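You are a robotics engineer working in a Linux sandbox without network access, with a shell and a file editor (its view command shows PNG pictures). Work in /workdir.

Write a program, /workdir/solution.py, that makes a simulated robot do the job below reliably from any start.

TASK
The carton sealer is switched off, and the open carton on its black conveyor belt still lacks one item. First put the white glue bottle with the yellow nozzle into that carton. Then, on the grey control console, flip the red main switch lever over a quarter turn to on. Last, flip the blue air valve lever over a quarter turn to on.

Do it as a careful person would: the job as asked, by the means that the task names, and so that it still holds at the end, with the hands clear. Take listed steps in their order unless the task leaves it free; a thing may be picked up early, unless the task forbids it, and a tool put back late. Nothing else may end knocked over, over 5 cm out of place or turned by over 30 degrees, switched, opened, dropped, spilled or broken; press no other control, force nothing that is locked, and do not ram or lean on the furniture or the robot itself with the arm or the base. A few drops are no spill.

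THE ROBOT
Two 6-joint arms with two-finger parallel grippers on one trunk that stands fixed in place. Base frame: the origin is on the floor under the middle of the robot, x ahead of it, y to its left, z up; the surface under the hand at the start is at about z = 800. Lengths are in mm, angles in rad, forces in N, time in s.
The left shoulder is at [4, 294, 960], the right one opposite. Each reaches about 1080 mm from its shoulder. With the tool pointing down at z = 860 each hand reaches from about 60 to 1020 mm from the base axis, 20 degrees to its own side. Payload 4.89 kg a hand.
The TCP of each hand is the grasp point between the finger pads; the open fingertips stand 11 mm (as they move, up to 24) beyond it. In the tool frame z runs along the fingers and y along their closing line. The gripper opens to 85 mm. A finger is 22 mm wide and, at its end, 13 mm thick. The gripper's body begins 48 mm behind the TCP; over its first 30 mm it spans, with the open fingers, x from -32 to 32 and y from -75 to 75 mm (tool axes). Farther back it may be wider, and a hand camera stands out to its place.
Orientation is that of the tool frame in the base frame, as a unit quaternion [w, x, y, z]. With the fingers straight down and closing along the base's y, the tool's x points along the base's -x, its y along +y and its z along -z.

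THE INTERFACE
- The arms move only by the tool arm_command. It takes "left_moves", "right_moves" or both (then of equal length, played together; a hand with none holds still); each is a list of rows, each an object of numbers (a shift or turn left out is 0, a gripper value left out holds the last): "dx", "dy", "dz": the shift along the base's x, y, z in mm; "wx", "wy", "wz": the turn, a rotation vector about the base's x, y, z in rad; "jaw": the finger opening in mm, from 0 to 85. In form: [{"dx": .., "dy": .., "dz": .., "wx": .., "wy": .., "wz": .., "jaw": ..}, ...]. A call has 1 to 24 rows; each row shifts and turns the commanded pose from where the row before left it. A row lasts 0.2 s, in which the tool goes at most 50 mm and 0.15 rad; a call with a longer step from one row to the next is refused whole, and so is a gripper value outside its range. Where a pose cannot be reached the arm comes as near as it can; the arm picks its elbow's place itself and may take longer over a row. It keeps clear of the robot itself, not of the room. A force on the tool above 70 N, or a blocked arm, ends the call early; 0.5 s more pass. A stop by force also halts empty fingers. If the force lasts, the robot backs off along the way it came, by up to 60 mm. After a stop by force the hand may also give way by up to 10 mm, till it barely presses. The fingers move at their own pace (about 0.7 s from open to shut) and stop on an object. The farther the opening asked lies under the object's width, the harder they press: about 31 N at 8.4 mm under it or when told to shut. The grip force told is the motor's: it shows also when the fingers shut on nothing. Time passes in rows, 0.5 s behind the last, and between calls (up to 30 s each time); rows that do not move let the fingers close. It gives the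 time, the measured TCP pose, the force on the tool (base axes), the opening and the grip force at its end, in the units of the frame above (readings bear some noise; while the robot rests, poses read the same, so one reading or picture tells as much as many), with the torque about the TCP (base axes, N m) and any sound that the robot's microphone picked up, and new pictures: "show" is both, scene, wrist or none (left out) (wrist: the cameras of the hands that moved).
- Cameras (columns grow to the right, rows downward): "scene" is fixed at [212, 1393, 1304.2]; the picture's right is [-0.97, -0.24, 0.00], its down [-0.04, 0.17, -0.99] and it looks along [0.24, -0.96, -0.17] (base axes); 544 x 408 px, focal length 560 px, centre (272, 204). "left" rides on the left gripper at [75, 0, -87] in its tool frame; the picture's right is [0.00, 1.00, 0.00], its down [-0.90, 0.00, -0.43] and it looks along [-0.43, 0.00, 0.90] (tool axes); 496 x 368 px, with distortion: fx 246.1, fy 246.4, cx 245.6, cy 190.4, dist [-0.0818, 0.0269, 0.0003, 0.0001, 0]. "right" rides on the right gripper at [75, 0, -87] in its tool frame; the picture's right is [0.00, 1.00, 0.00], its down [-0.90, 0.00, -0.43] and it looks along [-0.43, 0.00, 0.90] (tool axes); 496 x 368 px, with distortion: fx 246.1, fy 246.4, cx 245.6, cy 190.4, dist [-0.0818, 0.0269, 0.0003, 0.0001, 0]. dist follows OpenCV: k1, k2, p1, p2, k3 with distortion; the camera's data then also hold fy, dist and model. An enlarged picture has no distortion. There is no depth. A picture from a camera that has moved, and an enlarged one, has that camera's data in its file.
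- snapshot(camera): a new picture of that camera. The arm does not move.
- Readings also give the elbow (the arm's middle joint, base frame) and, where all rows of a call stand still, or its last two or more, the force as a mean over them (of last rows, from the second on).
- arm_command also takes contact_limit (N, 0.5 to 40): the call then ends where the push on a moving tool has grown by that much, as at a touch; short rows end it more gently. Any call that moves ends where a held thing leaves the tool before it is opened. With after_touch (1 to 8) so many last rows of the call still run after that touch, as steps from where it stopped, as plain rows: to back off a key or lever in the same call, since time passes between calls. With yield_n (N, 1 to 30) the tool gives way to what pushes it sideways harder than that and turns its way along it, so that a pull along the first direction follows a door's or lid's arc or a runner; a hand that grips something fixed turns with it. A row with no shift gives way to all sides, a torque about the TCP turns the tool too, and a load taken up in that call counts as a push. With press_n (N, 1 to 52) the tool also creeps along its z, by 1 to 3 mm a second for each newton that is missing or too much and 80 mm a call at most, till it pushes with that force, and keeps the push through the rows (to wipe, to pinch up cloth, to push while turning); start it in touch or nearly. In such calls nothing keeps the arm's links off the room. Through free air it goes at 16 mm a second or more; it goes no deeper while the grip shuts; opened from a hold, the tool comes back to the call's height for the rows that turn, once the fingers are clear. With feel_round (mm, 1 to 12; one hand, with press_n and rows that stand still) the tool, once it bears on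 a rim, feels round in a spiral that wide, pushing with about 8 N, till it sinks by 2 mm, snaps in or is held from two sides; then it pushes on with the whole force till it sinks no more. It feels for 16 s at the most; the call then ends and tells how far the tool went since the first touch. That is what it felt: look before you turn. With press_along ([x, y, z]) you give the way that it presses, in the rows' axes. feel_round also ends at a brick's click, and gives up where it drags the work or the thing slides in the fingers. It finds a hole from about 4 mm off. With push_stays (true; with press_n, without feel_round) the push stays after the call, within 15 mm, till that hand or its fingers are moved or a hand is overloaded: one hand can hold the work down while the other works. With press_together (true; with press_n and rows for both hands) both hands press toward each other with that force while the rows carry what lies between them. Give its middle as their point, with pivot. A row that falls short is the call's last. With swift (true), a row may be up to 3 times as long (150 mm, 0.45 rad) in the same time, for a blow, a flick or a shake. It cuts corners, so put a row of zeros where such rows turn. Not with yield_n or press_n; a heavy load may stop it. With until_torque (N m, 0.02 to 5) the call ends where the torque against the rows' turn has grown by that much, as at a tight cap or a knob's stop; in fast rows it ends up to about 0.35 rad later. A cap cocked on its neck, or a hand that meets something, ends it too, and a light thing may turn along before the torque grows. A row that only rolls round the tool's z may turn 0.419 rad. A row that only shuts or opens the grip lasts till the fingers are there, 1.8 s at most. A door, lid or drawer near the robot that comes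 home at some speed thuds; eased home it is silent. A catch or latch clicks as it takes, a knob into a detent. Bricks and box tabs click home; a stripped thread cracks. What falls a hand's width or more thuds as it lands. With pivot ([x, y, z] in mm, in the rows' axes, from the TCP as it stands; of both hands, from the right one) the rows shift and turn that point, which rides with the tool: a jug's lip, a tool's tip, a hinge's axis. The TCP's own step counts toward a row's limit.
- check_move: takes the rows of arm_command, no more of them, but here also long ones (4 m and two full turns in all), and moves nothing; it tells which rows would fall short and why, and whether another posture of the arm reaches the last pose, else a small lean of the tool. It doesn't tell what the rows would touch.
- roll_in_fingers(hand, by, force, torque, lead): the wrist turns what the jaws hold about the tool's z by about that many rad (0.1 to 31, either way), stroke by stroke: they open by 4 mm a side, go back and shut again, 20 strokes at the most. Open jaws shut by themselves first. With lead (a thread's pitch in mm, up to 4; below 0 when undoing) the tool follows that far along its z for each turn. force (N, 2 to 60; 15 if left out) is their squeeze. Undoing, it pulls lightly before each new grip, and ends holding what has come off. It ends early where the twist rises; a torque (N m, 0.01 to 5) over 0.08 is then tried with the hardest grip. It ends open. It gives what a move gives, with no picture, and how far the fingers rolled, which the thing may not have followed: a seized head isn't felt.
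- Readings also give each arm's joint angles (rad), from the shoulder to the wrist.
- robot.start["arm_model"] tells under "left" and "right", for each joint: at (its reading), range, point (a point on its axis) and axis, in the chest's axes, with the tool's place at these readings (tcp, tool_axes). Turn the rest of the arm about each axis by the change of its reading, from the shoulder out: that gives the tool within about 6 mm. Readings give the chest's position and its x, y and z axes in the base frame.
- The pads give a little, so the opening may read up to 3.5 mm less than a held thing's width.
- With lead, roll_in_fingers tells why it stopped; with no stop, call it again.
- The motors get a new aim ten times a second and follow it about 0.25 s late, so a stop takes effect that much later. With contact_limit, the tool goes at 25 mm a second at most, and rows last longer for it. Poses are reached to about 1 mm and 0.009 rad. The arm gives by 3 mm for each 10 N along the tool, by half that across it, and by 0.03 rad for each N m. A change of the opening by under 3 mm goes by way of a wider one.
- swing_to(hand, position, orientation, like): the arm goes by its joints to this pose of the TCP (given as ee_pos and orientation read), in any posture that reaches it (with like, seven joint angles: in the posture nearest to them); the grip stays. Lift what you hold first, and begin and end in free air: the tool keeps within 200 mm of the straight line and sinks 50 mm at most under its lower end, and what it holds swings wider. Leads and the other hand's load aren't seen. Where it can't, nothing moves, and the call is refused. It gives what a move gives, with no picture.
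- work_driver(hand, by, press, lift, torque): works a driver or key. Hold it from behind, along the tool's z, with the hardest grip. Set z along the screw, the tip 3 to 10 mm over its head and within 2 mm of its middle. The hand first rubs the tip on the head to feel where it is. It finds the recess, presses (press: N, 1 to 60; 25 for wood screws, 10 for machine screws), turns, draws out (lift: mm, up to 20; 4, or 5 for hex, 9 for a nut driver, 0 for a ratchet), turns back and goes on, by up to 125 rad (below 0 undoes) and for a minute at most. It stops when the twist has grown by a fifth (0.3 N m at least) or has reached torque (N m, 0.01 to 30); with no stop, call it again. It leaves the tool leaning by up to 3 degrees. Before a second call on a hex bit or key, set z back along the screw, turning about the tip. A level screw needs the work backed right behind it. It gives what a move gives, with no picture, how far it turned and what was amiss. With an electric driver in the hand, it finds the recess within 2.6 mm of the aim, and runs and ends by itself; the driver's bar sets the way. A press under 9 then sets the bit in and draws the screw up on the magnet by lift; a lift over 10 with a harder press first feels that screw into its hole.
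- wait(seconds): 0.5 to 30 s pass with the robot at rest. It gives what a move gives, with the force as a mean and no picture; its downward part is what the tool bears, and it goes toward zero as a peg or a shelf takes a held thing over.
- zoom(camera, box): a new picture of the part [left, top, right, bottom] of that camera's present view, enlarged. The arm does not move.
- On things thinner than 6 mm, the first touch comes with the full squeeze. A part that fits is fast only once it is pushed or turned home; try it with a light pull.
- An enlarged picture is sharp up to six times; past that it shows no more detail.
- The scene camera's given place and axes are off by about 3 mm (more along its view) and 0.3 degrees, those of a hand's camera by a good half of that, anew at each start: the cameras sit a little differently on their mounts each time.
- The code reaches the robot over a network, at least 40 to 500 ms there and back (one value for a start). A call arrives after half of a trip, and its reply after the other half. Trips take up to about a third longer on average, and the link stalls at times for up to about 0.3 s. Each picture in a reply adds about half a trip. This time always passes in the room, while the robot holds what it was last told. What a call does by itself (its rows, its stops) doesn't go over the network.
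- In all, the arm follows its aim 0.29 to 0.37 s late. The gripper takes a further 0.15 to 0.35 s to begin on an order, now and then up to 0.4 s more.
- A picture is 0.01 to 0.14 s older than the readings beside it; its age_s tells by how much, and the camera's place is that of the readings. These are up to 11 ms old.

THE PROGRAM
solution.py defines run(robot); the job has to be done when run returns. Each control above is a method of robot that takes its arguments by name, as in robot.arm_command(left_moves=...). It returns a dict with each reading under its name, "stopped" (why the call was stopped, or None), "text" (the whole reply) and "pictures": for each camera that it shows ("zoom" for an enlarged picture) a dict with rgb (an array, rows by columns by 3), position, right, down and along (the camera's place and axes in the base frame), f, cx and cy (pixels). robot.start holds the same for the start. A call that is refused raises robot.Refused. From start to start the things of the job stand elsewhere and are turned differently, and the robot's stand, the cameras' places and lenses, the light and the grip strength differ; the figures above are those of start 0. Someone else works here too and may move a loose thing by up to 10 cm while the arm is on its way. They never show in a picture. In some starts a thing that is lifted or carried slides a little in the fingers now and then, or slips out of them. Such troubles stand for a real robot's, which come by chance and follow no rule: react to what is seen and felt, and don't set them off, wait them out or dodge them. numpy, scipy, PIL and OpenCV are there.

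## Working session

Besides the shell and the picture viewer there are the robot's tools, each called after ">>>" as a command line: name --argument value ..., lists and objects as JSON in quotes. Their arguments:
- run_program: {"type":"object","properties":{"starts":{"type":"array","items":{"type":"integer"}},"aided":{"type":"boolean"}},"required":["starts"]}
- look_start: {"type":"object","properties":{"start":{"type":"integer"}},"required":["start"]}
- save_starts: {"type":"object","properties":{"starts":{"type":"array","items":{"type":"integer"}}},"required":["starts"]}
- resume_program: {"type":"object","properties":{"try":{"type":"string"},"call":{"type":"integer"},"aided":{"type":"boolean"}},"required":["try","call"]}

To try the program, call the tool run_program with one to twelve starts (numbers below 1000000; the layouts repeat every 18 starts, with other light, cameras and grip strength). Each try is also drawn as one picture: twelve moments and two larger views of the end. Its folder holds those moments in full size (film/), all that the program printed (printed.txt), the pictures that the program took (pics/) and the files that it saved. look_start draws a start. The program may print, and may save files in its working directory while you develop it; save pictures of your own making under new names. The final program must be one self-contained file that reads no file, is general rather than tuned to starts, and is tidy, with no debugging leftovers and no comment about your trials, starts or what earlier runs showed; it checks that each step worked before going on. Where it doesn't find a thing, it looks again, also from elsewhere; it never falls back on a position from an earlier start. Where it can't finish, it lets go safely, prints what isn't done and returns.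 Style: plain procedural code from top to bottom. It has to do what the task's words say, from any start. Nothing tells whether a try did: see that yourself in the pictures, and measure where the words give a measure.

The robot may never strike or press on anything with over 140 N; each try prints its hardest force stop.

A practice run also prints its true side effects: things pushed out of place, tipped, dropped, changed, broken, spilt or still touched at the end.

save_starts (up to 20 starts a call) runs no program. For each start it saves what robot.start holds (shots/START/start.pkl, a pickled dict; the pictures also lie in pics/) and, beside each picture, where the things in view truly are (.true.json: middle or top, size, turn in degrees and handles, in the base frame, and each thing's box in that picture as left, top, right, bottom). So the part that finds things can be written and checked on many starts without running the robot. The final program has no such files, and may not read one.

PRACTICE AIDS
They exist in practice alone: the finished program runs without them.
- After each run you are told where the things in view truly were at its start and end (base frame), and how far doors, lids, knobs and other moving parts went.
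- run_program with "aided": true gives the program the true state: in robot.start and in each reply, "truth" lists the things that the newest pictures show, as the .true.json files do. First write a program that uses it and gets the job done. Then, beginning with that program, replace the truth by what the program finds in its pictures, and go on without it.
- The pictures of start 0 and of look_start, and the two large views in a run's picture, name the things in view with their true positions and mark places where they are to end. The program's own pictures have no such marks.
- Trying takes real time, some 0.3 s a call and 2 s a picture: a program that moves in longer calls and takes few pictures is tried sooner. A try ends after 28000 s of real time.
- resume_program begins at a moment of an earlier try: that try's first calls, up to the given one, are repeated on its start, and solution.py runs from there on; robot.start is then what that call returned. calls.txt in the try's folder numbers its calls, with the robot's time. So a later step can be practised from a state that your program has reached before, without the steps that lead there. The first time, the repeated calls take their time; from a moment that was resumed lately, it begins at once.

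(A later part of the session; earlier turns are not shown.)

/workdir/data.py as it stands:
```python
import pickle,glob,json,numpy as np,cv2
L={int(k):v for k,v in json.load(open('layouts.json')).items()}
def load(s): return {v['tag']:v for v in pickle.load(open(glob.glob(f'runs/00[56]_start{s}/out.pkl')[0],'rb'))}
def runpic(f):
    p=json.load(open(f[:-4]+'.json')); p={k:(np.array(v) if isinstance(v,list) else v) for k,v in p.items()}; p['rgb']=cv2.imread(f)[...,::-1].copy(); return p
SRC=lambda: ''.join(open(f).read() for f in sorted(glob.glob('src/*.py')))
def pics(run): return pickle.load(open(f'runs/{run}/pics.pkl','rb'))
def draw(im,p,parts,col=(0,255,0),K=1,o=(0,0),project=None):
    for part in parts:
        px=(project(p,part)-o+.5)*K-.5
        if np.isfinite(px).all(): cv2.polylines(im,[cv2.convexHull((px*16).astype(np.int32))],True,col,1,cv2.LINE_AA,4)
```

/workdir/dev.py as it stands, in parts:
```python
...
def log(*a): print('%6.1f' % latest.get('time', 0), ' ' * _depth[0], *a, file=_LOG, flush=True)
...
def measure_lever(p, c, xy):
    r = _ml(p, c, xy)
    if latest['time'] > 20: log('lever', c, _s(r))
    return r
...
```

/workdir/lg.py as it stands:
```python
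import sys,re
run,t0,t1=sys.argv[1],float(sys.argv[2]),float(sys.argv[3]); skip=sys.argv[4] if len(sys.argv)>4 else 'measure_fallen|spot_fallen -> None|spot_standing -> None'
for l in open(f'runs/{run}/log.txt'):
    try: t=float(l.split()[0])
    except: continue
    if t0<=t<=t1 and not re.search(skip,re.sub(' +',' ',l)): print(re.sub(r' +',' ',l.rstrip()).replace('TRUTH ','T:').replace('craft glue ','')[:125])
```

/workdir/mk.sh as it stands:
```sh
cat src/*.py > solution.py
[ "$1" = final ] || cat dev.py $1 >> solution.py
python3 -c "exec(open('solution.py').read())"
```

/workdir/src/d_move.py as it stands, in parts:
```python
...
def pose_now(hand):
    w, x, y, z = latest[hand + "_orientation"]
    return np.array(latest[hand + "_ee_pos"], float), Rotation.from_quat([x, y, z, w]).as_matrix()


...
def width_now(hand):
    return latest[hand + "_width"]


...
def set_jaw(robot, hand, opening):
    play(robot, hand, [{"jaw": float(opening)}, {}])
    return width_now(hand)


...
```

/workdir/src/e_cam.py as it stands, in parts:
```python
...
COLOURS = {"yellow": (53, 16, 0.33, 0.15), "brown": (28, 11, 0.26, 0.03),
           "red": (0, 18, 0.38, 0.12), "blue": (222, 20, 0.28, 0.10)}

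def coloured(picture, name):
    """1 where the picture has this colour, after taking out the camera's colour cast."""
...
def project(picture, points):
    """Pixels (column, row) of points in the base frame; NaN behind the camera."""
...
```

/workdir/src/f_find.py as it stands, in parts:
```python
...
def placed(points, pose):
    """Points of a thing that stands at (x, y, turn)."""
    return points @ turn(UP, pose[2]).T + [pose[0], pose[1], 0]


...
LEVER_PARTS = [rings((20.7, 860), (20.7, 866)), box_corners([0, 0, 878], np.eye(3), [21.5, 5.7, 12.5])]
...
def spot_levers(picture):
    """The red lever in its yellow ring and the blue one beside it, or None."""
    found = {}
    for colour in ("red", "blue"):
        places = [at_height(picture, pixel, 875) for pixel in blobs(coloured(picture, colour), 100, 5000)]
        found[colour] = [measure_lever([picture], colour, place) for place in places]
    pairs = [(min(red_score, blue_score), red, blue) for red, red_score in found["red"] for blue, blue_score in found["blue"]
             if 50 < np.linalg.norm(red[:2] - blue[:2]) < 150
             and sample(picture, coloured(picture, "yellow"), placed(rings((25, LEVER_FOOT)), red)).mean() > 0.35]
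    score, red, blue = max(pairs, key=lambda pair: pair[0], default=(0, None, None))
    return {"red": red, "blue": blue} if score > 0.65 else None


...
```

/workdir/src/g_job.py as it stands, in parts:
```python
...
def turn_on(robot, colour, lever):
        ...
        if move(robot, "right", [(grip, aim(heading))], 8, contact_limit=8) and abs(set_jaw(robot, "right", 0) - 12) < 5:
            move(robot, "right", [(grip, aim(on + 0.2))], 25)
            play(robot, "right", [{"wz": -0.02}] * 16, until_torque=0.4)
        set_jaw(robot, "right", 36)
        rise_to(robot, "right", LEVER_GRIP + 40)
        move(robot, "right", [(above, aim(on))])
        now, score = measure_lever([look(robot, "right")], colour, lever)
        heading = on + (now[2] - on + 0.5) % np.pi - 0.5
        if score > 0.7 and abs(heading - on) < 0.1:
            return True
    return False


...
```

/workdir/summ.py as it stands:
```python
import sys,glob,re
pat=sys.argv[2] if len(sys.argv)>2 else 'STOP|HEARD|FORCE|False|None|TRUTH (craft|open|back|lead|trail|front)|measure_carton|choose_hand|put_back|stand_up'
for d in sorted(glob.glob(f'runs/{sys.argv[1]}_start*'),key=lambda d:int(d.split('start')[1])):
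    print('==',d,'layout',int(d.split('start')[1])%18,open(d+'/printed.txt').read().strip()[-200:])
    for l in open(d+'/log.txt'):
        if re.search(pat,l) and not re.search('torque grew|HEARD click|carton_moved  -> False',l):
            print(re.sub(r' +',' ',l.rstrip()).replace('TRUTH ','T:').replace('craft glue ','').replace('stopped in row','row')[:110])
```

>>> run_program --starts '[27,28,29,30,31,32,33,34,35,36,37,39]' --aided true

```text
start 27: the program ran to its end; ended at 163 s after 79 calls; force stops 0; side effects: none; picture: runs/018_start27/film.png
truly, at the start (base frame, mm): craft glue bottle middle [299.0, 274.0, 887.0], turned -8.0 degrees; main switch middle [590.0, -70.0, 872.0], turned to 0.0 degrees (shut 0.0, open 90.0); air valve middle [590.0, -150.0, 872.0], turned to 0.0 degrees (shut 0.0, open 90.0); arm button middle [505.0, -285.0, 866.0], slid to -0.0 (shut 0.0, open 5.0); front emergency stop middle [515.0, -405.0, 886.0], slid to 0.0 (shut 0.0, open 8.0); jog button middle [505.0, -230.0, 866.0], slid to -0.0 (shut 0.0, open 5.0); counter zero button middle [505.0, -340.0, 866.0], slid to -0.0 (shut 0.0, open 5.0); speed dial middle [590.0, -225.0, 872.0], turned to 45.0 degrees (shut 0.0, open 90.0); reset button middle [505.0, -175.0, 866.0], slid to -0.0 (shut 0.0, open 5.0); stop button middle [505.0, -120.0, 866.0], slid to -0.0 (shut 0.0, open 5.0); leading flap of the open carton middle [848.0, -82.0, 1113.0], turned to 17.0 degrees (shut 90.0, open 0.0); start button middle [505.0, -65.0, 866.0], slid to -0.0 (shut 0.0, open 5.0)
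truly, at the end (base frame, mm): craft glue bottle middle [848.0, 12.0, 901.0], turned -6.0 degrees; open carton top [933.0, 55.0, 814.0], turned -122.0 degrees; main switch middle [590.0, -70.0, 872.0], turned to 90.0 degrees (shut 0.0, open 90.0); air valve middle [590.0, -150.0, 872.0], turned to 90.0 degrees (shut 0.0, open 90.0)
truly, parts that move: main switch turns from 0 (shut) to 90 (open) degrees: 0 at the start, 0 to 90 on the way, 90 at the end; air valve turns from 0 (shut) to 90 (open) degrees: 0 at the start, 0 to 90 on the way, 90 at the end; arm button slides from 0 (shut) to 5 (open) mm: -0 at the start, -0 to -0 on the way, -0 at the end; front emergency stop slides from 0 (shut) to 8 (open) mm: 0 at the start, 0 to 0 on the way, 0 at the end; jog button slides from 0 (shut) to 5 (open) mm: -0 at the start, -0 to -0 on the way, -0 at the end; counter zero button slides from 0 (shut) to 5 (open) mm: -0 at the start, -0 to -0 on the way, -0 at the end; speed dial turns from 0 (shut) to 90 (open) degrees: 45 at the start, 45 to 45 on the way, 45 at the end; reset button slides from 0 (shut) to 5 (open) mm: -0 at the start, -0 to -0 on the way, -0 at the end
Done.

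start 28: the program ran to its end; ended at 163 s after 79 calls; force stops 0; side effects: none; picture: runs/018_start28/film.png
truly, at the start (base frame, mm): craft glue bottle middle [389.0, 185.0, 887.0], turned 118.0 degrees; main switch middle [590.0, -70.0, 872.0], turned to 0.0 degrees (shut 0.0, open 90.0); air valve middle [590.0, -150.0, 872.0], turned to 0.0 degrees (shut 0.0, open 90.0); reset button middle [505.0, -175.0, 866.0], slid to -0.0 (shut 0.0, open 5.0); jog button middle [505.0, -230.0, 866.0], slid to -0.0 (shut 0.0, open 5.0); stop button middle [505.0, -120.0, 866.0], slid to -0.0 (shut 0.0, open 5.0); arm button middle [505.0, -285.0, 866.0], slid to -0.0 (shut 0.0, open 5.0); speed dial middle [590.0, -225.0, 872.0], turned to 45.0 degrees (shut 0.0, open 90.0); start button middle [505.0, -65.0, 866.0], slid to -0.0 (shut 0.0, open 5.0); counter zero button middle [505.0, -340.0, 866.0], slid to -0.0 (shut 0.0, open 5.0); leading flap of the open carton middle [823.0, -164.0, 1113.0], turned to 17.0 degrees (shut 90.0, open 0.0); front emergency stop middle [515.0, -405.0, 886.0], slid to 0.0 (shut 0.0, open 8.0); front flap of the open carton middle [774.0, 31.0, 1120.0], turned to -2.0 degrees (shut 90.0, open 0.0)
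truly, at the end (base frame, mm): craft glue bottle middle [806.0, -88.0, 901.0], turned 169.0 degrees; main switch middle [590.0, -70.0, 872.0], turned to 90.0 degrees (shut 0.0, open 90.0); air valve middle [590.0, -150.0, 872.0], turned to 90.0 degrees (shut 0.0, open 90.0)
truly, parts that move: main switch turns from 0 (shut) to 90 (open) degrees: 0 at the start, 0 to 90 on the way, 90 at the end; air valve turns from 0 (shut) to 90 (open) degrees: 0 at the start, 0 to 90 on the way, 90 at the end; reset button slides from 0 (shut) to 5 (open) mm: -0 at the start, -0 to -0 on the way, -0 at the end; jog button slides from 0 (shut) to 5 (open) mm: -0 at the start, -0 to -0 on the way, -0 at the end; stop button slides from 0 (shut) to 5 (open) mm: -0 at the start, -0 to -0 on the way, -0 at the end; arm button slides from 0 (shut) to 5 (open) mm: -0 at the start, -0 to -0 on the way, -0 at the end; speed dial turns from 0 (shut) to 90 (open) degrees: 45 at the start, 45 to 45 on the way, 45 at the end; start button slides from 0 (shut) to 5 (open) mm: -0 at the start, -0 to -0 on the way, -0 at the end
Done.

start 29: the program ran to its end; ended at 173 s after 79 calls; force stops 0; side effects: none; picture: runs/018_start29/film.png
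truly, at the start (base frame, mm): craft glue bottle middle [394.0, 261.0, 887.0], turned -56.0 degrees; main switch middle [640.0, -70.0, 872.0], turned to 0.0 degrees (shut 0.0, open 90.0); air valve middle [640.0, -150.0, 872.0], turned to 0.0 degrees (shut 0.0, open 90.0)
truly, at the end (base frame, mm): craft glue bottle middle [876.0, 121.0, 901.0], turned -34.0 degrees; open carton top [989.0, 85.0, 814.0], turned -170.0 degrees; main switch middle [640.0, -70.0, 872.0], turned to 90.0 degrees (shut 0.0, open 90.0); air valve middle [640.0, -150.0, 872.0], turned to 90.0 degrees (shut 0.0, open 90.0)
truly, parts that move: main switch turns from 0 (shut) to 90 (open) degrees: 0 at the start, 0 to 90 on the way, 90 at the end; air valve turns from 0 (shut) to 90 (open) degrees: 0 at the start, 0 to 90 on the way, 90 at the end; reset button slides from 0 (shut) to 5 (open) mm: -0 at the start, -0 to -0 on the way, -0 at the end; stop button slides from 0 (shut) to 5 (open) mm: -0 at the start, -0 to -0 on the way, -0 at the end; jog button slides from 0 (shut) to 5 (open) mm: -0 at the start, -0 to -0 on the way, -0 at the end; start button slides from 0 (shut) to 5 (open) mm: -0 at the start, -0 to -0 on the way, -0 at the end; arm button slides from 0 (shut) to 5 (open) mm: -0 at the start, -0 to -0 on the way, -0 at the end; speed dial turns from 0 (shut) to 90 (open) degrees: 45 at the start, 45 to 45 on the way, 45 at the end
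Done.

start 30: the program ran to its end; ended at 164 s after 78 calls; force stops 0; side effects: none; picture: runs/018_start30/film.png
truly, at the start (base frame, mm): craft glue bottle middle [356.0, 291.0, 887.0], turned 88.0 degrees; main switch middle [590.0, -120.0, 872.0], turned to 0.0 degrees (shut 0.0, open 90.0); air valve middle [590.0, -200.0, 872.0], turned to 0.0 degrees (shut 0.0, open 90.0); jog button middle [505.0, -280.0, 866.0], slid to -0.0 (shut 0.0, open 5.0); speed dial middle [590.0, -275.0, 872.0], turned to 45.0 degrees (shut 0.0, open 90.0); arm button middle [505.0, -335.0, 866.0], slid to -0.0 (shut 0.0, open 5.0); reset button middle [505.0, -225.0, 866.0], slid to -0.0 (shut 0.0, open 5.0); counter zero button middle [505.0, -390.0, 866.0], slid to -0.0 (shut 0.0, open 5.0); stop button middle [505.0, -170.0, 866.0], slid to -0.0 (shut 0.0, open 5.0); front emergency stop middle [515.0, -455.0, 886.0], slid to 0.0 (shut 0.0, open 8.0); start button middle [505.0, -115.0, 866.0], slid to -0.0 (shut 0.0, open 5.0); leading flap of the open carton middle [887.0, -156.0, 1113.0], turned to 17.0 degrees (shut 90.0, open 0.0); front flap of the open carton middle [808.0, 29.0, 1120.0], turned to -2.0 degrees (shut 90.0, open 0.0)
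truly, at the end (base frame, mm): craft glue bottle middle [882.0, 127.0, 901.0], turned 101.0 degrees; open carton top [925.0, 1.0, 814.0], turned -104.0 degrees; main switch middle [590.0, -120.0, 872.0], turned to 90.0 degrees (shut 0.0, open 90.0); air valve middle [590.0, -200.0, 872.0], turned to 90.0 degrees (shut 0.0, open 90.0)
truly, parts that move: main switch turns from 0 (shut) to 90 (open) degrees: 0 at the start, 0 to 90 on the way, 90 at the end; air valve turns from 0 (shut) to 90 (open) degrees: 0 at the start, 0 to 90 on the way, 90 at the end; jog button slides from 0 (shut) to 5 (open) mm: -0 at the start, -0 to -0 on the way, -0 at the end; speed dial turns from 0 (shut) to 90 (open) degrees: 45 at the start, 45 to 45 on the way, 45 at the end; arm button slides from 0 (shut) to 5 (open) mm: -0 at the start, -0 to -0 on the way, -0 at the end; reset button slides from 0 (shut) to 5 (open) mm: -0 at the start, -0 to -0 on the way, -0 at the end; counter zero button slides from 0 (shut) to 5 (open) mm: -0 at the start, -0 to -0 on the way, -0 at the end; stop button slides from 0 (shut) to 5 (open) mm: -0 at the start, -0 to -0 on the way, -0 at the end
Done.

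start 31: the program ran to its end; ended at 224 s after 119 calls; force stops 0; side effects: none; picture: runs/018_start31/film.png
truly, at the start (base frame, mm): craft glue bottle middle [384.0, 449.0, 887.0], turned 19.0 degrees; main switch middle [590.0, -20.0, 872.0], turned to 0.0 degrees (shut 0.0, open 90.0); air valve middle [590.0, -100.0, 872.0], turned to 0.0 degrees (shut 0.0, open 90.0); back flap of the open carton middle [734.0, 309.0, 1120.0], turned to -3.0 degrees (shut 90.0, open 0.0); stop button middle [505.0, -70.0, 866.0], slid to -0.0 (shut 0.0, open 5.0); start button middle [505.0, -15.0, 866.0], slid to -0.0 (shut 0.0, open 5.0); reset button middle [505.0, -125.0, 866.0], slid to -0.0 (shut 0.0, open 5.0); jog button middle [505.0, -180.0, 866.0], slid to -0.0 (shut 0.0, open 5.0); arm button middle [505.0, -235.0, 866.0], slid to -0.0 (shut 0.0, open 5.0); speed dial middle [590.0, -175.0, 872.0], turned to 45.0 degrees (shut 0.0, open 90.0)
truly, at the end (base frame, mm): craft glue bottle middle [820.0, 415.0, 901.0], turned 1.0 degrees; open carton top [853.0, 333.0, 814.0], turned 101.0 degrees; main switch middle [590.0, -20.0, 872.0], turned to 90.0 degrees (shut 0.0, open 90.0); air valve middle [590.0, -100.0, 872.0], turned to 90.0 degrees (shut 0.0, open 90.0)
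truly, parts that move: main switch turns from 0 (shut) to 90 (open) degrees: 0 at the start, 0 to 90 on the way, 90 at the end; air valve turns from 0 (shut) to 90 (open) degrees: 0 at the start, 0 to 90 on the way, 90 at the end; back flap of the open carton turns from 90 (shut) to 0 (open) degrees: -3 at the start, -3 to -3 on the way, -3 at the end; stop button slides from 0 (shut) to 5 (open) mm: -0 at the start, -0 to -0 on the way, -0 at the end; start button slides from 0 (shut) to 5 (open) mm: -0 at the start, -0 to -0 on the way, -0 at the end; reset button slides from 0 (shut) to 5 (open) mm: -0 at the start, -0 to -0 on the way, -0 at the end; jog button slides from 0 (shut) to 5 (open) mm: -0 at the start, -0 to -0 on the way, -0 at the end; arm button slides from 0 (shut) to 5 (open) mm: -0 at the start, -0 to -0 on the way, -0 at the end
Done.

start 32: the program ran to its end; ended at 199 s after 98 calls; force stops 0; side effects: none; picture: runs/018_start32/film.png
truly, at the start (base frame, mm): craft glue bottle middle [364.0, 144.0, 887.0], turned -121.0 degrees; main switch middle [590.0, -70.0, 872.0], turned to 0.0 degrees (shut 0.0, open 90.0); air valve middle [590.0, -150.0, 872.0], turned to 0.0 degrees (shut 0.0, open 90.0); stop button middle [505.0, -120.0, 866.0], slid to -0.0 (shut 0.0, open 5.0); reset button middle [505.0, -175.0, 866.0], slid to -0.0 (shut 0.0, open 5.0); start button middle [505.0, -65.0, 866.0], slid to -0.0 (shut 0.0, open 5.0); jog button middle [505.0, -230.0, 866.0], slid to -0.0 (shut 0.0, open 5.0); arm button middle [505.0, -285.0, 866.0], slid to -0.0 (shut 0.0, open 5.0)
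truly, at the end (base frame, mm): craft glue bottle middle [844.0, 259.0, 901.0], turned -96.0 degrees; open carton top [863.0, 202.0, 814.0], turned -128.0 degrees; main switch middle [590.0, -70.0, 872.0], turned to 90.0 degrees (shut 0.0, open 90.0); air valve middle [590.0, -150.0, 872.0], turned to 90.0 degrees (shut 0.0, open 90.0)
truly, parts that move: main switch turns from 0 (shut) to 90 (open) degrees: 0 at the start, 0 to 90 on the way, 90 at the end; air valve turns from 0 (shut) to 90 (open) degrees: 0 at the start, 0 to 90 on the way, 90 at the end; stop button slides from 0 (shut) to 5 (open) mm: -0 at the start, -0 to -0 on the way, -0 at the end; reset button slides from 0 (shut) to 5 (open) mm: -0 at the start, -0 to -0 on the way, -0 at the end; start button slides from 0 (shut) to 5 (open) mm: -0 at the start, -0 to -0 on the way, -0 at the end; jog button slides from 0 (shut) to 5 (open) mm: -0 at the start, -0 to -0 on the way, -0 at the end; arm button slides from 0 (shut) to 5 (open) mm: -0 at the start, -0 to -0 on the way, -0 at the end; speed dial turns from 0 (shut) to 90 (open) degrees: 45 at the start, 45 to 45 on the way, 45 at the end
Done.

start 33: the program ran to its end; ended at 171 s after 79 calls; force stops 0; side effects: none; picture: runs/018_start33/film.png
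truly, at the start (base frame, mm): craft glue bottle middle [382.0, 360.0, 887.0], turned 73.0 degrees; main switch middle [590.0, -70.0, 872.0], turned to 0.0 degrees (shut 0.0, open 90.0); air valve middle [590.0, -150.0, 872.0], turned to 0.0 degrees (shut 0.0, open 90.0); reset button middle [505.0, -175.0, 866.0], slid to -0.0 (shut 0.0, open 5.0); stop button middle [505.0, -120.0, 866.0], slid to -0.0 (shut 0.0, open 5.0); jog button middle [505.0, -230.0, 866.0], slid to -0.0 (shut 0.0, open 5.0); start button middle [505.0, -65.0, 866.0], slid to -0.0 (shut 0.0, open 5.0); arm button middle [505.0, -285.0, 866.0], slid to -0.0 (shut 0.0, open 5.0); speed dial middle [590.0, -225.0, 872.0], turned to 45.0 degrees (shut 0.0, open 90.0); counter zero button middle [505.0, -340.0, 866.0], slid to -0.0 (shut 0.0, open 5.0); front emergency stop middle [515.0, -405.0, 886.0], slid to 0.0 (shut 0.0, open 8.0)
truly, at the end (base frame, mm): craft glue bottle middle [855.0, 241.0, 901.0], turned 16.0 degrees; open carton top [919.0, 148.0, 814.0], turned -96.0 degrees; main switch middle [590.0, -70.0, 872.0], turned to 90.0 degrees (shut 0.0, open 90.0); air valve middle [590.0, -150.0, 872.0], turned to 90.0 degrees (shut 0.0, open 90.0)
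truly, parts that move: main switch turns from 0 (shut) to 90 (open) degrees: 0 at the start, 0 to 90 on the way, 90 at the end; air valve turns from 0 (shut) to 90 (open) degrees: 0 at the start, 0 to 90 on the way, 90 at the end; reset button slides from 0 (shut) to 5 (open) mm: -0 at the start, -0 to -0 on the way, -0 at the end; stop button slides from 0 (shut) to 5 (open) mm: -0 at the start, -0 to -0 on the way, -0 at the end; jog button slides from 0 (shut) to 5 (open) mm: -0 at the start, -0 to -0 on the way, -0 at the end; start button slides from 0 (shut) to 5 (open) mm: -0 at the start, -0 to -0 on the way, -0 at the end; arm button slides from 0 (shut) to 5 (open) mm: -0 at the start, -0 to -0 on the way, -0 at the end; speed dial turns from 0 (shut) to 90 (open) degrees: 45 at the start, 45 to 45 on the way, 45 at the end
Done.

start 34: the program ran to its end; ended at 175 s after 78 calls; force stops 0; side effects: none; picture: runs/018_start34/film.png
truly, at the start (base frame, mm): craft glue bottle middle [250.0, 217.0, 887.0], turned 140.0 degrees; main switch middle [590.0, -70.0, 872.0], turned to 0.0 degrees (shut 0.0, open 90.0); air valve middle [590.0, -150.0, 872.0], turned to 0.0 degrees (shut 0.0, open 90.0); start button middle [505.0, -65.0, 866.0], slid to -0.0 (shut 0.0, open 5.0); light bulb box middle [505.0, 239.0, 859.0], turned -82.0 degrees; box of wood screws middle [510.0, 109.0, 826.0], turned -87.0 degrees
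truly, at the end (base frame, mm): craft glue bottle middle [817.0, -165.0, 901.0], turned 162.0 degrees; main switch middle [590.0, -70.0, 872.0], turned to 90.0 degrees (shut 0.0, open 90.0); air valve middle [590.0, -150.0, 872.0], turned to 90.0 degrees (shut 0.0, open 90.0)
truly, parts that move: main switch turns from 0 (shut) to 90 (open) degrees: 0 at the start, 0 to 90 on the way, 90 at the end; air valve turns from 0 (shut) to 90 (open) degrees: 0 at the start, 0 to 90 on the way, 90 at the end; start button slides from 0 (shut) to 5 (open) mm: -0 at the start, -0 to -0 on the way, -0 at the end; reset button slides from 0 (shut) to 5 (open) mm: -0 at the start, -0 to -0 on the way, -0 at the end; stop button slides from 0 (shut) to 5 (open) mm: -0 at the start, -0 to -0 on the way, -0 at the end; jog button slides from 0 (shut) to 5 (open) mm: -0 at the start, -0 to -0 on the way, -0 at the end; arm button slides from 0 (shut) to 5 (open) mm: -0 at the start, -0 to -0 on the way, -0 at the end; speed dial turns from 0 (shut) to 90 (open) degrees: 45 at the start, 45 to 45 on the way, 45 at the end
Done.

start 35: the program ran to its end; ended at 253 s after 121 calls; force stops 0; side effects: none; picture: runs/018_start35/film.png
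truly, at the start (base frame, mm): craft glue bottle middle [299.0, 252.0, 887.0], turned 68.0 degrees; main switch middle [590.0, -20.0, 872.0], turned to 0.0 degrees (shut 0.0, open 90.0); air valve middle [590.0, -100.0, 872.0], turned to 0.0 degrees (shut 0.0, open 90.0); front emergency stop middle [515.0, -355.0, 886.0], slid to 0.0 (shut 0.0, open 8.0); counter zero button middle [505.0, -290.0, 866.0], slid to -0.0 (shut 0.0, open 5.0); arm button middle [505.0, -235.0, 866.0], slid to -0.0 (shut 0.0, open 5.0); trailing flap of the open carton middle [843.0, -141.0, 1115.0], turned to 3.0 degrees (shut 90.0, open 0.0); jog button middle [505.0, -180.0, 866.0], slid to -0.0 (shut 0.0, open 5.0); back flap of the open carton middle [778.0, 62.0, 1120.0], turned to -3.0 degrees (shut 90.0, open 0.0); speed dial middle [590.0, -175.0, 872.0], turned to 45.0 degrees (shut 0.0, open 90.0); reset button middle [505.0, -125.0, 866.0], slid to -0.0 (shut 0.0, open 5.0); light bulb box middle [505.0, 216.0, 859.0], turned -82.0 degrees; stop button middle [505.0, -70.0, 866.0], slid to -0.0 (shut 0.0, open 5.0); light bulb box middle [510.0, 316.0, 859.0], turned -96.0 degrees; start button middle [505.0, -15.0, 866.0], slid to -0.0 (shut 0.0, open 5.0); box of wood screws middle [510.0, 86.0, 826.0], turned -87.0 degrees
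truly, at the end (base frame, mm): craft glue bottle middle [844.0, 126.0, 901.0], turned 25.0 degrees; open carton top [894.0, 27.0, 814.0], turned 73.0 degrees; main switch middle [590.0, -20.0, 872.0], turned to 90.0 degrees (shut 0.0, open 90.0); air valve middle [590.0, -100.0, 872.0], turned to 90.0 degrees (shut 0.0, open 90.0)
truly, parts that move: main switch turns from 0 (shut) to 90 (open) degrees: 0 at the start, 0 to 90 on the way, 90 at the end; air valve turns from 0 (shut) to 90 (open) degrees: 0 at the start, 0 to 90 on the way, 90 at the end; front emergency stop slides from 0 (shut) to 8 (open) mm: 0 at the start, 0 to 0 on the way, 0 at the end; counter zero button slides from 0 (shut) to 5 (open) mm: -0 at the start, -0 to -0 on the way, -0 at the end; arm button slides from 0 (shut) to 5 (open) mm: -0 at the start, -0 to -0 on the way, -0 at the end; trailing flap of the open carton turns from 90 (shut) to 0 (open) degrees: 3 at the start, 3 to 3 on the way, 3 at the end; jog button slides from 0 (shut) to 5 (open) mm: -0 at the start, -0 to -0 on the way, -0 at the end; back flap of the open carton turns from 90 (shut) to 0 (open) degrees: -3 at the start, -3 to -3 on the way, -3 at the end
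Done.

start 36: the program ran to its end; ended at 163 s after 80 calls; force stops 0; side effects: none; picture: runs/018_start36/film.png
truly, at the start (base frame, mm): craft glue bottle middle [429.0, 354.0, 887.0], turned 78.0 degrees; main switch middle [590.0, -70.0, 872.0], turned to 0.0 degrees (shut 0.0, open 90.0); air valve middle [590.0, -150.0, 872.0], turned to 0.0 degrees (shut 0.0, open 90.0)
truly, at the end (base frame, mm): craft glue bottle middle [854.0, 231.0, 901.0], turned 61.0 degrees; open carton top [906.0, 157.0, 814.0], turned 130.0 degrees; main switch middle [590.0, -70.0, 872.0], turned to 90.0 degrees (shut 0.0, open 90.0); air valve middle [590.0, -150.0, 872.0], turned to 90.0 degrees (shut 0.0, open 90.0)
truly, parts that move: main switch turns from 0 (shut) to 90 (open) degrees: 0 at the start, 0 to 90 on the way, 90 at the end; air valve turns from 0 (shut) to 90 (open) degrees: 0 at the start, 0 to 90 on the way, 90 at the end; reset button slides from 0 (shut) to 5 (open) mm: -0 at the start, -0 to -0 on the way, -0 at the end; stop button slides from 0 (shut) to 5 (open) mm: -0 at the start, -0 to -0 on the way, -0 at the end; jog button slides from 0 (shut) to 5 (open) mm: -0 at the start, -0 to -0 on the way, -0 at the end; start button slides from 0 (shut) to 5 (open) mm: -0 at the start, -0 to -0 on the way, -0 at the end; arm button slides from 0 (shut) to 5 (open) mm: -0 at the start, -0 to -0 on the way, -0 at the end; speed dial turns from 0 (shut) to 90 (open) degrees: 45 at the start, 45 to 45 on the way, 45 at the end
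Done.

start 37: the program ran to its end; ended at 178 s after 80 calls; force stops 0; side effects: none; picture: runs/018_start37/film.png
truly, at the start (base frame, mm): craft glue bottle middle [388.0, 417.0, 887.0], turned 3.0 degrees; main switch middle [590.0, -120.0, 872.0], turned to 0.0 degrees (shut 0.0, open 90.0); air valve middle [590.0, -200.0, 872.0], turned to 0.0 degrees (shut 0.0, open 90.0); reset button middle [505.0, -225.0, 866.0], slid to -0.0 (shut 0.0, open 5.0); stop button middle [505.0, -170.0, 866.0], slid to -0.0 (shut 0.0, open 5.0); jog button middle [505.0, -280.0, 866.0], slid to -0.0 (shut 0.0, open 5.0); start button middle [505.0, -115.0, 866.0], slid to -0.0 (shut 0.0, open 5.0); arm button middle [505.0, -335.0, 866.0], slid to -0.0 (shut 0.0, open 5.0)
truly, at the end (base frame, mm): craft glue bottle middle [896.0, -27.0, 901.0], turned -25.0 degrees; open carton top [946.0, -80.0, 814.0], turned 99.0 degrees; main switch middle [590.0, -120.0, 872.0], turned to 90.0 degrees (shut 0.0, open 90.0); air valve middle [590.0, -200.0, 872.0], turned to 90.0 degrees (shut 0.0, open 90.0)
truly, parts that move: main switch turns from 0 (shut) to 90 (open) degrees: 0 at the start, 0 to 90 on the way, 90 at the end; air valve turns from 0 (shut) to 90 (open) degrees: 0 at the start, 0 to 90 on the way, 90 at the end; reset button slides from 0 (shut) to 5 (open) mm: -0 at the start, -0 to -0 on the way, -0 at the end; stop button slides from 0 (shut) to 5 (open) mm: -0 at the start, -0 to -0 on the way, -0 at the end; jog button slides from 0 (shut) to 5 (open) mm: -0 at the start, -0 to -0 on the way, -0 at the end; start button slides from 0 (shut) to 5 (open) mm: -0 at the start, -0 to -0 on the way, -0 at the end; arm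 button slides from 0 (shut) to 5 (open) mm: -0 at the start, -0 to -0 on the way, -0 at the end; speed dial turns from 0 (shut) to 90 (open) degrees: 45 at the start, 45 to 45 on the way, 45 at the end
Done.

start 39: the program ran to its end; ended at 162 s after 79 calls; force stops 0; side effects: none; picture: runs/018_start39/film.png
truly, at the start (base frame, mm): craft glue bottle middle [430.0, 96.0, 887.0], turned 10.0 degrees; main switch middle [640.0, -70.0, 872.0], turned to 0.0 degrees (shut 0.0, open 90.0); air valve middle [640.0, -150.0, 872.0], turned to 0.0 degrees (shut 0.0, open 90.0); reset button middle [555.0, -175.0, 866.0], slid to -0.0 (shut 0.0, open 5.0); stop button middle [555.0, -120.0, 866.0], slid to -0.0 (shut 0.0, open 5.0); jog button middle [555.0, -230.0, 866.0], slid to -0.0 (shut 0.0, open 5.0); start button middle [555.0, -65.0, 866.0], slid to -0.0 (shut 0.0, open 5.0); light bulb box middle [576.0, 190.0, 859.0], turned -82.0 degrees; arm button middle [555.0, -285.0, 866.0], slid to -0.0 (shut 0.0, open 5.0); speed dial middle [640.0, -225.0, 872.0], turned to 45.0 degrees (shut 0.0, open 90.0); light bulb box middle [581.0, 290.0, 859.0], turned -96.0 degrees; back flap of the open carton middle [851.0, 181.0, 1120.0], turned to -3.0 degrees (shut 90.0, open 0.0); counter zero button middle [555.0, -340.0, 866.0], slid to -0.0 (shut 0.0, open 5.0)
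truly, at the end (base frame, mm): craft glue bottle middle [924.0, 197.0, 901.0], turned 52.0 degrees; open carton top [968.0, 151.0, 814.0], turned 76.0 degrees; main switch middle [640.0, -70.0, 872.0], turned to 90.0 degrees (shut 0.0, open 90.0); air valve middle [640.0, -150.0, 872.0], turned to 90.0 degrees (shut 0.0, open 90.0)
truly, parts that move: main switch turns from 0 (shut) to 90 (open) degrees: 0 at the start, 0 to 90 on the way, 90 at the end; air valve turns from 0 (shut) to 90 (open) degrees: 0 at the start, 0 to 90 on the way, 90 at the end; reset button slides from 0 (shut) to 5 (open) mm: -0 at the start, -0 to -0 on the way, -0 at the end; stop button slides from 0 (shut) to 5 (open) mm: -0 at the start, -0 to -0 on the way, -0 at the end; jog button slides from 0 (shut) to 5 (open) mm: -0 at the start, -0 to -0 on the way, -0 at the end; start button slides from 0 (shut) to 5 (open) mm: -0 at the start, -0 to -0 on the way, -0 at the end; arm button slides from 0 (shut) to 5 (open) mm: -0 at the start, -0 to -0 on the way, -0 at the end; speed dial turns from 0 (shut) to 90 (open) degrees: 45 at the start, 45 to 45 on the way, 45 at the end
Done.
```

```bash
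cd /workdir; python3 summ.py 018 'STOP|HEARD|FORCE|NEAR|-> False|travel False|TRUTH (craft glue bottle \[|open)|cap_in_hand +-> None' | grep -v "Done.$\|^ 0.0" | awk '{print}' | cut -c1-90 | head -70; python3 - <<'E'
import glob,re,collections
for d in sorted(glob.glob('runs/018*')):
    t=open(d+'/log.txt').read()
    c=collections.Counter(re.findall(r'NEWPOS ([a-z ]+) \[',t))
    print(d[9:],'gap',re.findall(r'plan_release \((\w)\w+\) -> .*,(-?[\d.]+)\)',t),re.findall(r'choose_hand +-> (\w)',t)[0],'lever min',min(re.findall(r'lever \w+ .*,([\d.]+)\)',t)),dict(c))
E
```

```text
 26.7 T:open cartonF [ 933. 55. 0. -122. 0.]
 75.7 T:bottle [848. 12. 901. -6. 0.]
 27.1 T:open cartonF [ 885. -15. 0. -113. 0.]
 81.4 STOP row 11 (right hand): the force on the tool changed by as mu [399.6, 679.8, 1400
 83.0 T:bottle [806. -88. 901. 169. 0.]
 27.6 T:open cartonF [ 989. 85. 0. -170. 0.]
 79.3 T:bottle [876. 121. 902. -34. 0.]
 27.7 T:open cartonF [ 925. 1. 0. -103. 0.]
 76.7 T:bottle [884. 128. 902. 101. 2.]
 149.7 FORCE right [-12.8, -3.1, 4.0] [-0.13, 0.54, 0.01]
 27.5 T:open cartonF [853. 333. 0. 101. 0.]
 59.1 STOP row 4 (left hand): the held thing left the tool; the comman [387.1, 450.3, 991.
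 60.2 STOP row 2 (left hand): the force on the tool changed by as much [387.2, 450.2, 991.
 62.5 bring_in -> False
 91.2 STOP row 10 (left hand): the force on the tool changed by as muc [387.9, 451.5, 970.
 92.9 bring_in -> False
 135.2 STOP row 14 (left hand): the force on the tool changed by as muc [829.2, 415.9, 974
 136.8 T:bottle [820. 415. 901. 1. 0.]
 27.2 T:open cartonF [ 863. 202. 0. -128. 0.]
 55.9 STOP row 5 (left hand): the force on the tool changed by as much [368.6, 142.8, 984.
 57.9 T:bottle [ 366. 148. 887. -118. 0.]
 57.9 bring_in -> False
 105.6 T:bottle [844. 259. 902. -96. 0.]
 27.7 T:open cartonF [919. 148. 0. -96. 0.]
 76.5 T:bottle [855. 241. 901. 16. 0.]
 154.8 FORCE right [-12.8, -3.8, 0.9] [0.08, 0.25, 0.03]
 28.6 T:open cartonF [903. -81. 0. 64. 0.]
 88.4 STOP row 15 (right hand): the force on the tool changed by as mu [399.1, 680.8, 1400
 90.3 T:bottle [ 817. -165. 901. 162. 0.]
 31.3 T:open cartonF [894. 27. 0. 73. 0.]
 58.3 STOP row 5 (left hand): the force on the tool changed by as much [301.5, 251.8, 982.
 60.4 T:bottle [300. 252. 887. 64. 0.]
 60.4 bring_in -> False
 96.4 STOP row 1 (left hand): the held thing left the tool; the comman [301.8, 253.4, 991.
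 98.7 bring_in -> False
 155.8 T:bottle [844. 126. 901. 25. 0.]
 26.3 T:open cartonF [906. 157. 0. 131. 0.]
 73.5 STOP row 19 (left hand): the force on the tool changed by as muc [855.0, 234.3, 967.
 75.1 T:bottle [854. 231. 901. 61. 0.]
 27.2 T:open cartonF [946. -80. 0. 99. 0.]
 89.1 T:bottle [896. -27. 901. -25. 0.]
 27.0 T:open cartonF [968. 151. 0. 76. 0.]
 74.0 T:bottle [924. 197. 901. 52. 0.]
start27 gap [('l', '21.78'), ('r', '29.27')] l lever min 0.81 {'light bulb box': 3, 'small wax polish tin': 1, 'box of wood screws': 1, 'small enamel tin': 1, 'lid': 1, 'contact cleaner can': 1, 'rubber stamp': 1}
start28 gap [('l', '16.83'), ('r', '-6.00')] r lever min 0.89 {'lid': 1, 'light bulb box': 3, 'box of wood screws': 2, 'small wax polish tin': 1, 'small enamel tin': 1}
start29 gap [('l', '14.81'), ('r', '174.24')] l lever min 0.91 {'light bulb box': 3, 'small wax polish tin': 1, 'box of wood screws': 1, 'small enamel tin': 1, 'lid': 1, 'contact cleaner can': 1, 'rubber stamp': 1}
start30 gap [('l', '22.34'), ('r', '9.38')] l lever min 0.89 {'light bulb box': 2, 'lid': 1, 'small wax polish tin': 1, 'small enamel tin': 1, 'box of wood screws': 1, 'contact cleaner can': 1, 'rubber stamp': 1}
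start31 gap [('l', '-6.00')] l lever min 0.87 {'lid': 1, 'light bulb box': 3, 'small wax polish tin': 1, 'small enamel tin': 1, 'box of wood screws': 3, 'rubber stamp': 1, 'contact cleaner can': 1, 'packing slip': 1}
start32 gap [('l', '0.21'), ('r', '66.21')] l lever min 0.86 {'light bulb box': 3, 'box of wood screws': 2, 'small wax polish tin': 1, 'small enamel tin': 1, 'lid': 1}
start33 gap [('l', '1.92'), ('r', '77.90')] l lever min 0.90 {'light bulb box': 3, 'small wax polish tin': 1, 'lid': 1, 'small enamel tin': 1, 'box of wood screws': 2, 'rubber stamp': 1, 'contact cleaner can': 1}
start34 gap [('l', '139.70'), ('r', '-5.24')] r lever min 0.67 {'lid': 1, 'light bulb box': 2, 'small wax polish tin': 1, 'box of wood screws': 2}
start35 gap [('l', '9.80'), ('r', '-1.44')] l lever min 0.85 {'small wax polish tin': 1, 'light bulb box': 1, 'box of wood screws': 2, 'small enamel tin': 1, 'lid': 1}
start36 gap [('l', '-6.00'), ('r', '184.53')] l lever min 0.91 {'light bulb box': 3, 'lid': 1, 'small wax polish tin': 1, 'box of wood screws': 2, 'small enamel tin': 1, 'contact cleaner can': 1, 'rubber stamp': 1}
start37 gap [('l', '49.83'), ('r', '17.67')] l lever min 0.88 {'lid': 1, 'small wax polish tin': 1, 'light bulb box': 3, 'small enamel tin': 1, 'contact cleaner can': 1, 'rubber stamp': 1, 'box of wood screws': 1, 'packing slip': 1, 'ink pad': 1}
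start39 gap [('l', '22.92'), ('r', '197.53')] l lever min 0.88 {'box of wood screws': 2, 'light bulb box': 1, 'small wax polish tin': 1, 'small enamel tin': 1}
```

```bash
cd /workdir && grep -h " lever " runs/018_start34/log.txt runs/018_start27/log.txt; python3 lg.py 018_start31 80 93; cat > v.py <<'E'
from data import *
exec(SRC())
import re
ims=[]
for d in ('018_start34','018_start27'):
  txt=open('runs/'+d+'/log.txt').read(); P=pics(d); row=[]
  for t,c,v in re.findall(r'([\d.]+) +lever (\w+) \(\[(.*)\]',txt):
    p=[p for p in P if abs(p['time']-float(t))<.06][0]; lv=np.array(v.split(),float)
    o=project(p,np.array([*lv[:2],870])).astype(int)-60; K=2
    im=cv2.resize(p['rgb'][o[1]:o[1]+120,o[0]:o[0]+120,::-1],None,fx=K,fy=K); m=cv2.resize(coloured(p,c)[o[1]:o[1]+120,o[0]:o[0]+120],None,fx=K,fy=K)
    m=np.dstack([m*160]*3).astype(np.uint8); draw(m,p,[placed(q,lv) for q in LEVER_PARTS],(0,255,0),K,o,project=project)
    row.append(np.vstack([im,m]))
  ims.append(np.hstack(row[:6]))
cv2.imwrite('view/a.png',np.vstack(ims))
E
python3 v.py
```

```text
 108.4   lever red ([592.14 -71.6    1.53],0.67)
 117.3   lever red ([586.77 -70.02   1.55],0.85)
 133.8   lever red ([589.53 -68.    -0.01],0.85)
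 139.9   lever blue ([ 592.44 -149.76    1.58],0.90)
 148.5   lever blue ([ 586.98 -152.14    1.58],0.93)
 165.6   lever blue ([ 588.45 -148.25    0.01],0.92)
 102.5   lever red ([590.03 -72.39   1.55],0.81)
 110.9   lever red ([590.37 -69.62   1.58],0.90)
 125.7   lever red ([591.45 -71.33   0.01],0.89)
 131.5   lever blue ([ 589.63 -152.48    1.59],0.94)
 139.4   lever blue ([ 590.4  -150.27    1.58],0.94)
 154.7   lever blue ([ 590.75 -151.2    -0.01],0.95)
 80.7 spot_standing -> [385.23 449.8 941. ]
 84.4 spot_standing -> [385.25 449.48 941. ]
 86.5 width left 29.1 z 952.0
 86.5 T:bottle in hand [-11.98 0.4 63.04]
 86.5 grip_cap -> True
 86.5 cap_in_hand -> 1.25
 88.5 T:bottle in hand [-16.26 1.14 81.24]
 88.5 cap_in_hand -> 18.98
 91.2 STOP stopped in row 10 (left hand): the force on the tool changed by as muc [387.9, 451.5, 970.9] [400.9, -399.5, 1399.
 92.9 width left 70.5 z 971.1
 92.9 put_back -> None
 92.9 bring_in -> False
```

View /workdir/view/a.png

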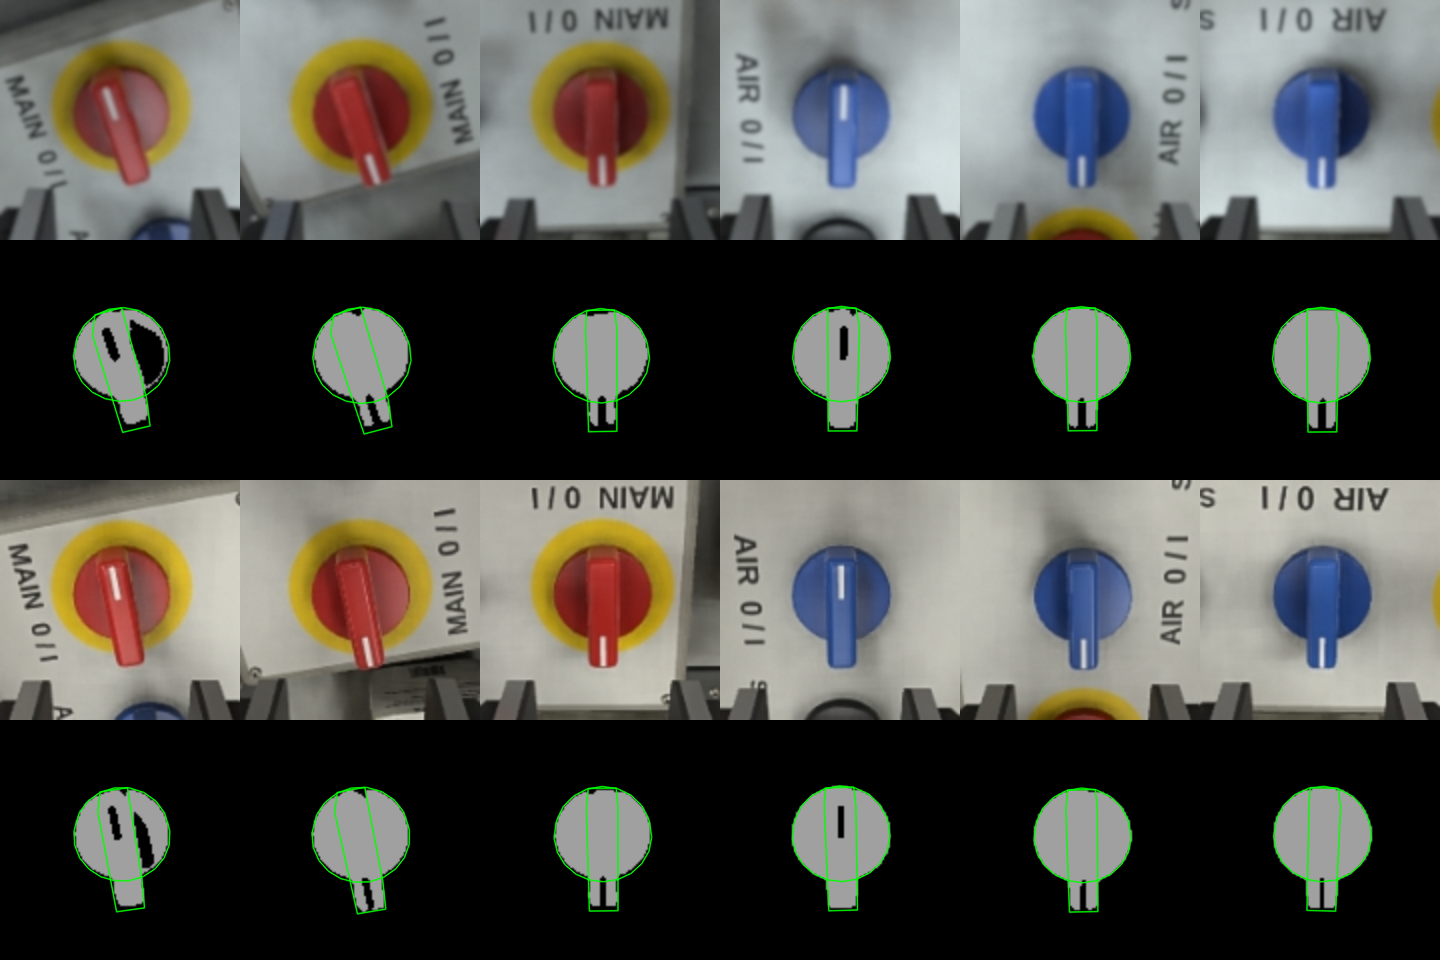

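```bash
cd /workdir && cat > v.py <<'E'
from data import *
exec(SRC())
import re
from multiprocessing import Pool
def one(d):
    s=int(d.split('start')[1]); P=[p for p in pics(d[5:]) if p['cam']=='right']; m=np.array(L[s%18]['main']); out=[]
    far=[p for p in P if p['time']>1][0]; near=[p for p in P if abs(p['pose']['right'][0][2]-975)<6 and p['pose']['right'][1][2,2]<-.995 and p['pose']['right'][0][0]>560]
    for sr,sb in ((.38,.28),(.22,.22)):
        COLOURS['red']=(0,18,sr,.12); COLOURS['blue']=(222,20,sb,.1)
        for p in [far]+near:
            p.pop('red',None); p.pop('blue',None)
        f=[measure_lever([far],c,m+[0,dy])[1] for c,dy in (('red',0),('blue',-80))]
        n=[min([measure_lever([p],c,m+[0,dy])[1] for p in near if abs(p['pose']['right'][0][1]-m[1]-dy)<20] or [1]) for c,dy in (('red',0),('blue',-80))]
        lv=spot_levers(far); out+=f+n+[np.nan if lv is None else np.linalg.norm(lv['red'][:2]-m)]
    return out
R=np.array(Pool(4).map(one,sorted(glob.glob('runs/01[1258]_start*'))))
np.set_printoptions(precision=2,suppress=True,linewidth=150)
print(len(R)); print(R.min(0)); print(np.median(R,0)); print(R.max(0))
E
python3 v.py
```

```text
31
[0.   0.   0.67 0.9   nan 0.   0.   0.86 0.91  nan]
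[0.75 0.88 0.88 0.94  nan 0.79 0.92 0.9  0.94  nan]
[0.8  0.91 1.   1.    nan 0.85 0.94 1.   1.    nan]
```

```bash
cd /workdir && sed -i "s/'runs\/01\[1258\]_start\*'/'runs\/01[58]_start*'/" v.py && python3 v.py
```

```text
21
[0.71 0.84 0.67 0.9  0.26 0.76 0.89 0.86 0.91 0.07]
[0.76 0.88 0.88 0.93 3.04 0.8  0.92 0.9  0.94 3.03]
[0.8  0.91 1.   1.   5.72 0.85 0.94 1.   1.   5.97]
```

```bash
cd /workdir && sed -i 's/"red": (0, 18, 0.38, 0.12), "blue": (222, 20, 0.28, 0.10)/"red": (0, 18, 0.22, 0.12), "blue": (222, 20, 0.22, 0.10)/' src/e_cam.py && sed -i 's/"blue": blue} if score > 0.65 else None/"blue": blue} if score > 0.6 else None/' src/f_find.py && sed -i 's/if score > 0.7 and abs(heading - on)/if score > 0.65 and abs(heading - on)/' src/g_job.py && cat > drop.py <<'E'

import random
_move = move; _drops = [0]
def move(robot, hand, poses, step=45.0, **o):
    if not _drops[0] and 25 < width_now(hand) < 33 and step == 45 and len(poses) > 3 and pose_now(hand)[0][2] > 1250:
        _drops[0] = 1
        k = max(1, int(len(poses) * random.uniform(0.05, 0.75)))
        _move(robot, hand, poses[:k]); log('DEV DROP', pose_now(hand)[0]); set_jaw(robot, hand, 60); set_jaw(robot, hand, 0); return False
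    return _move(robot, hand, poses, step, **o)
E
bash mk.sh drop.py
```

```text
(no output)
```

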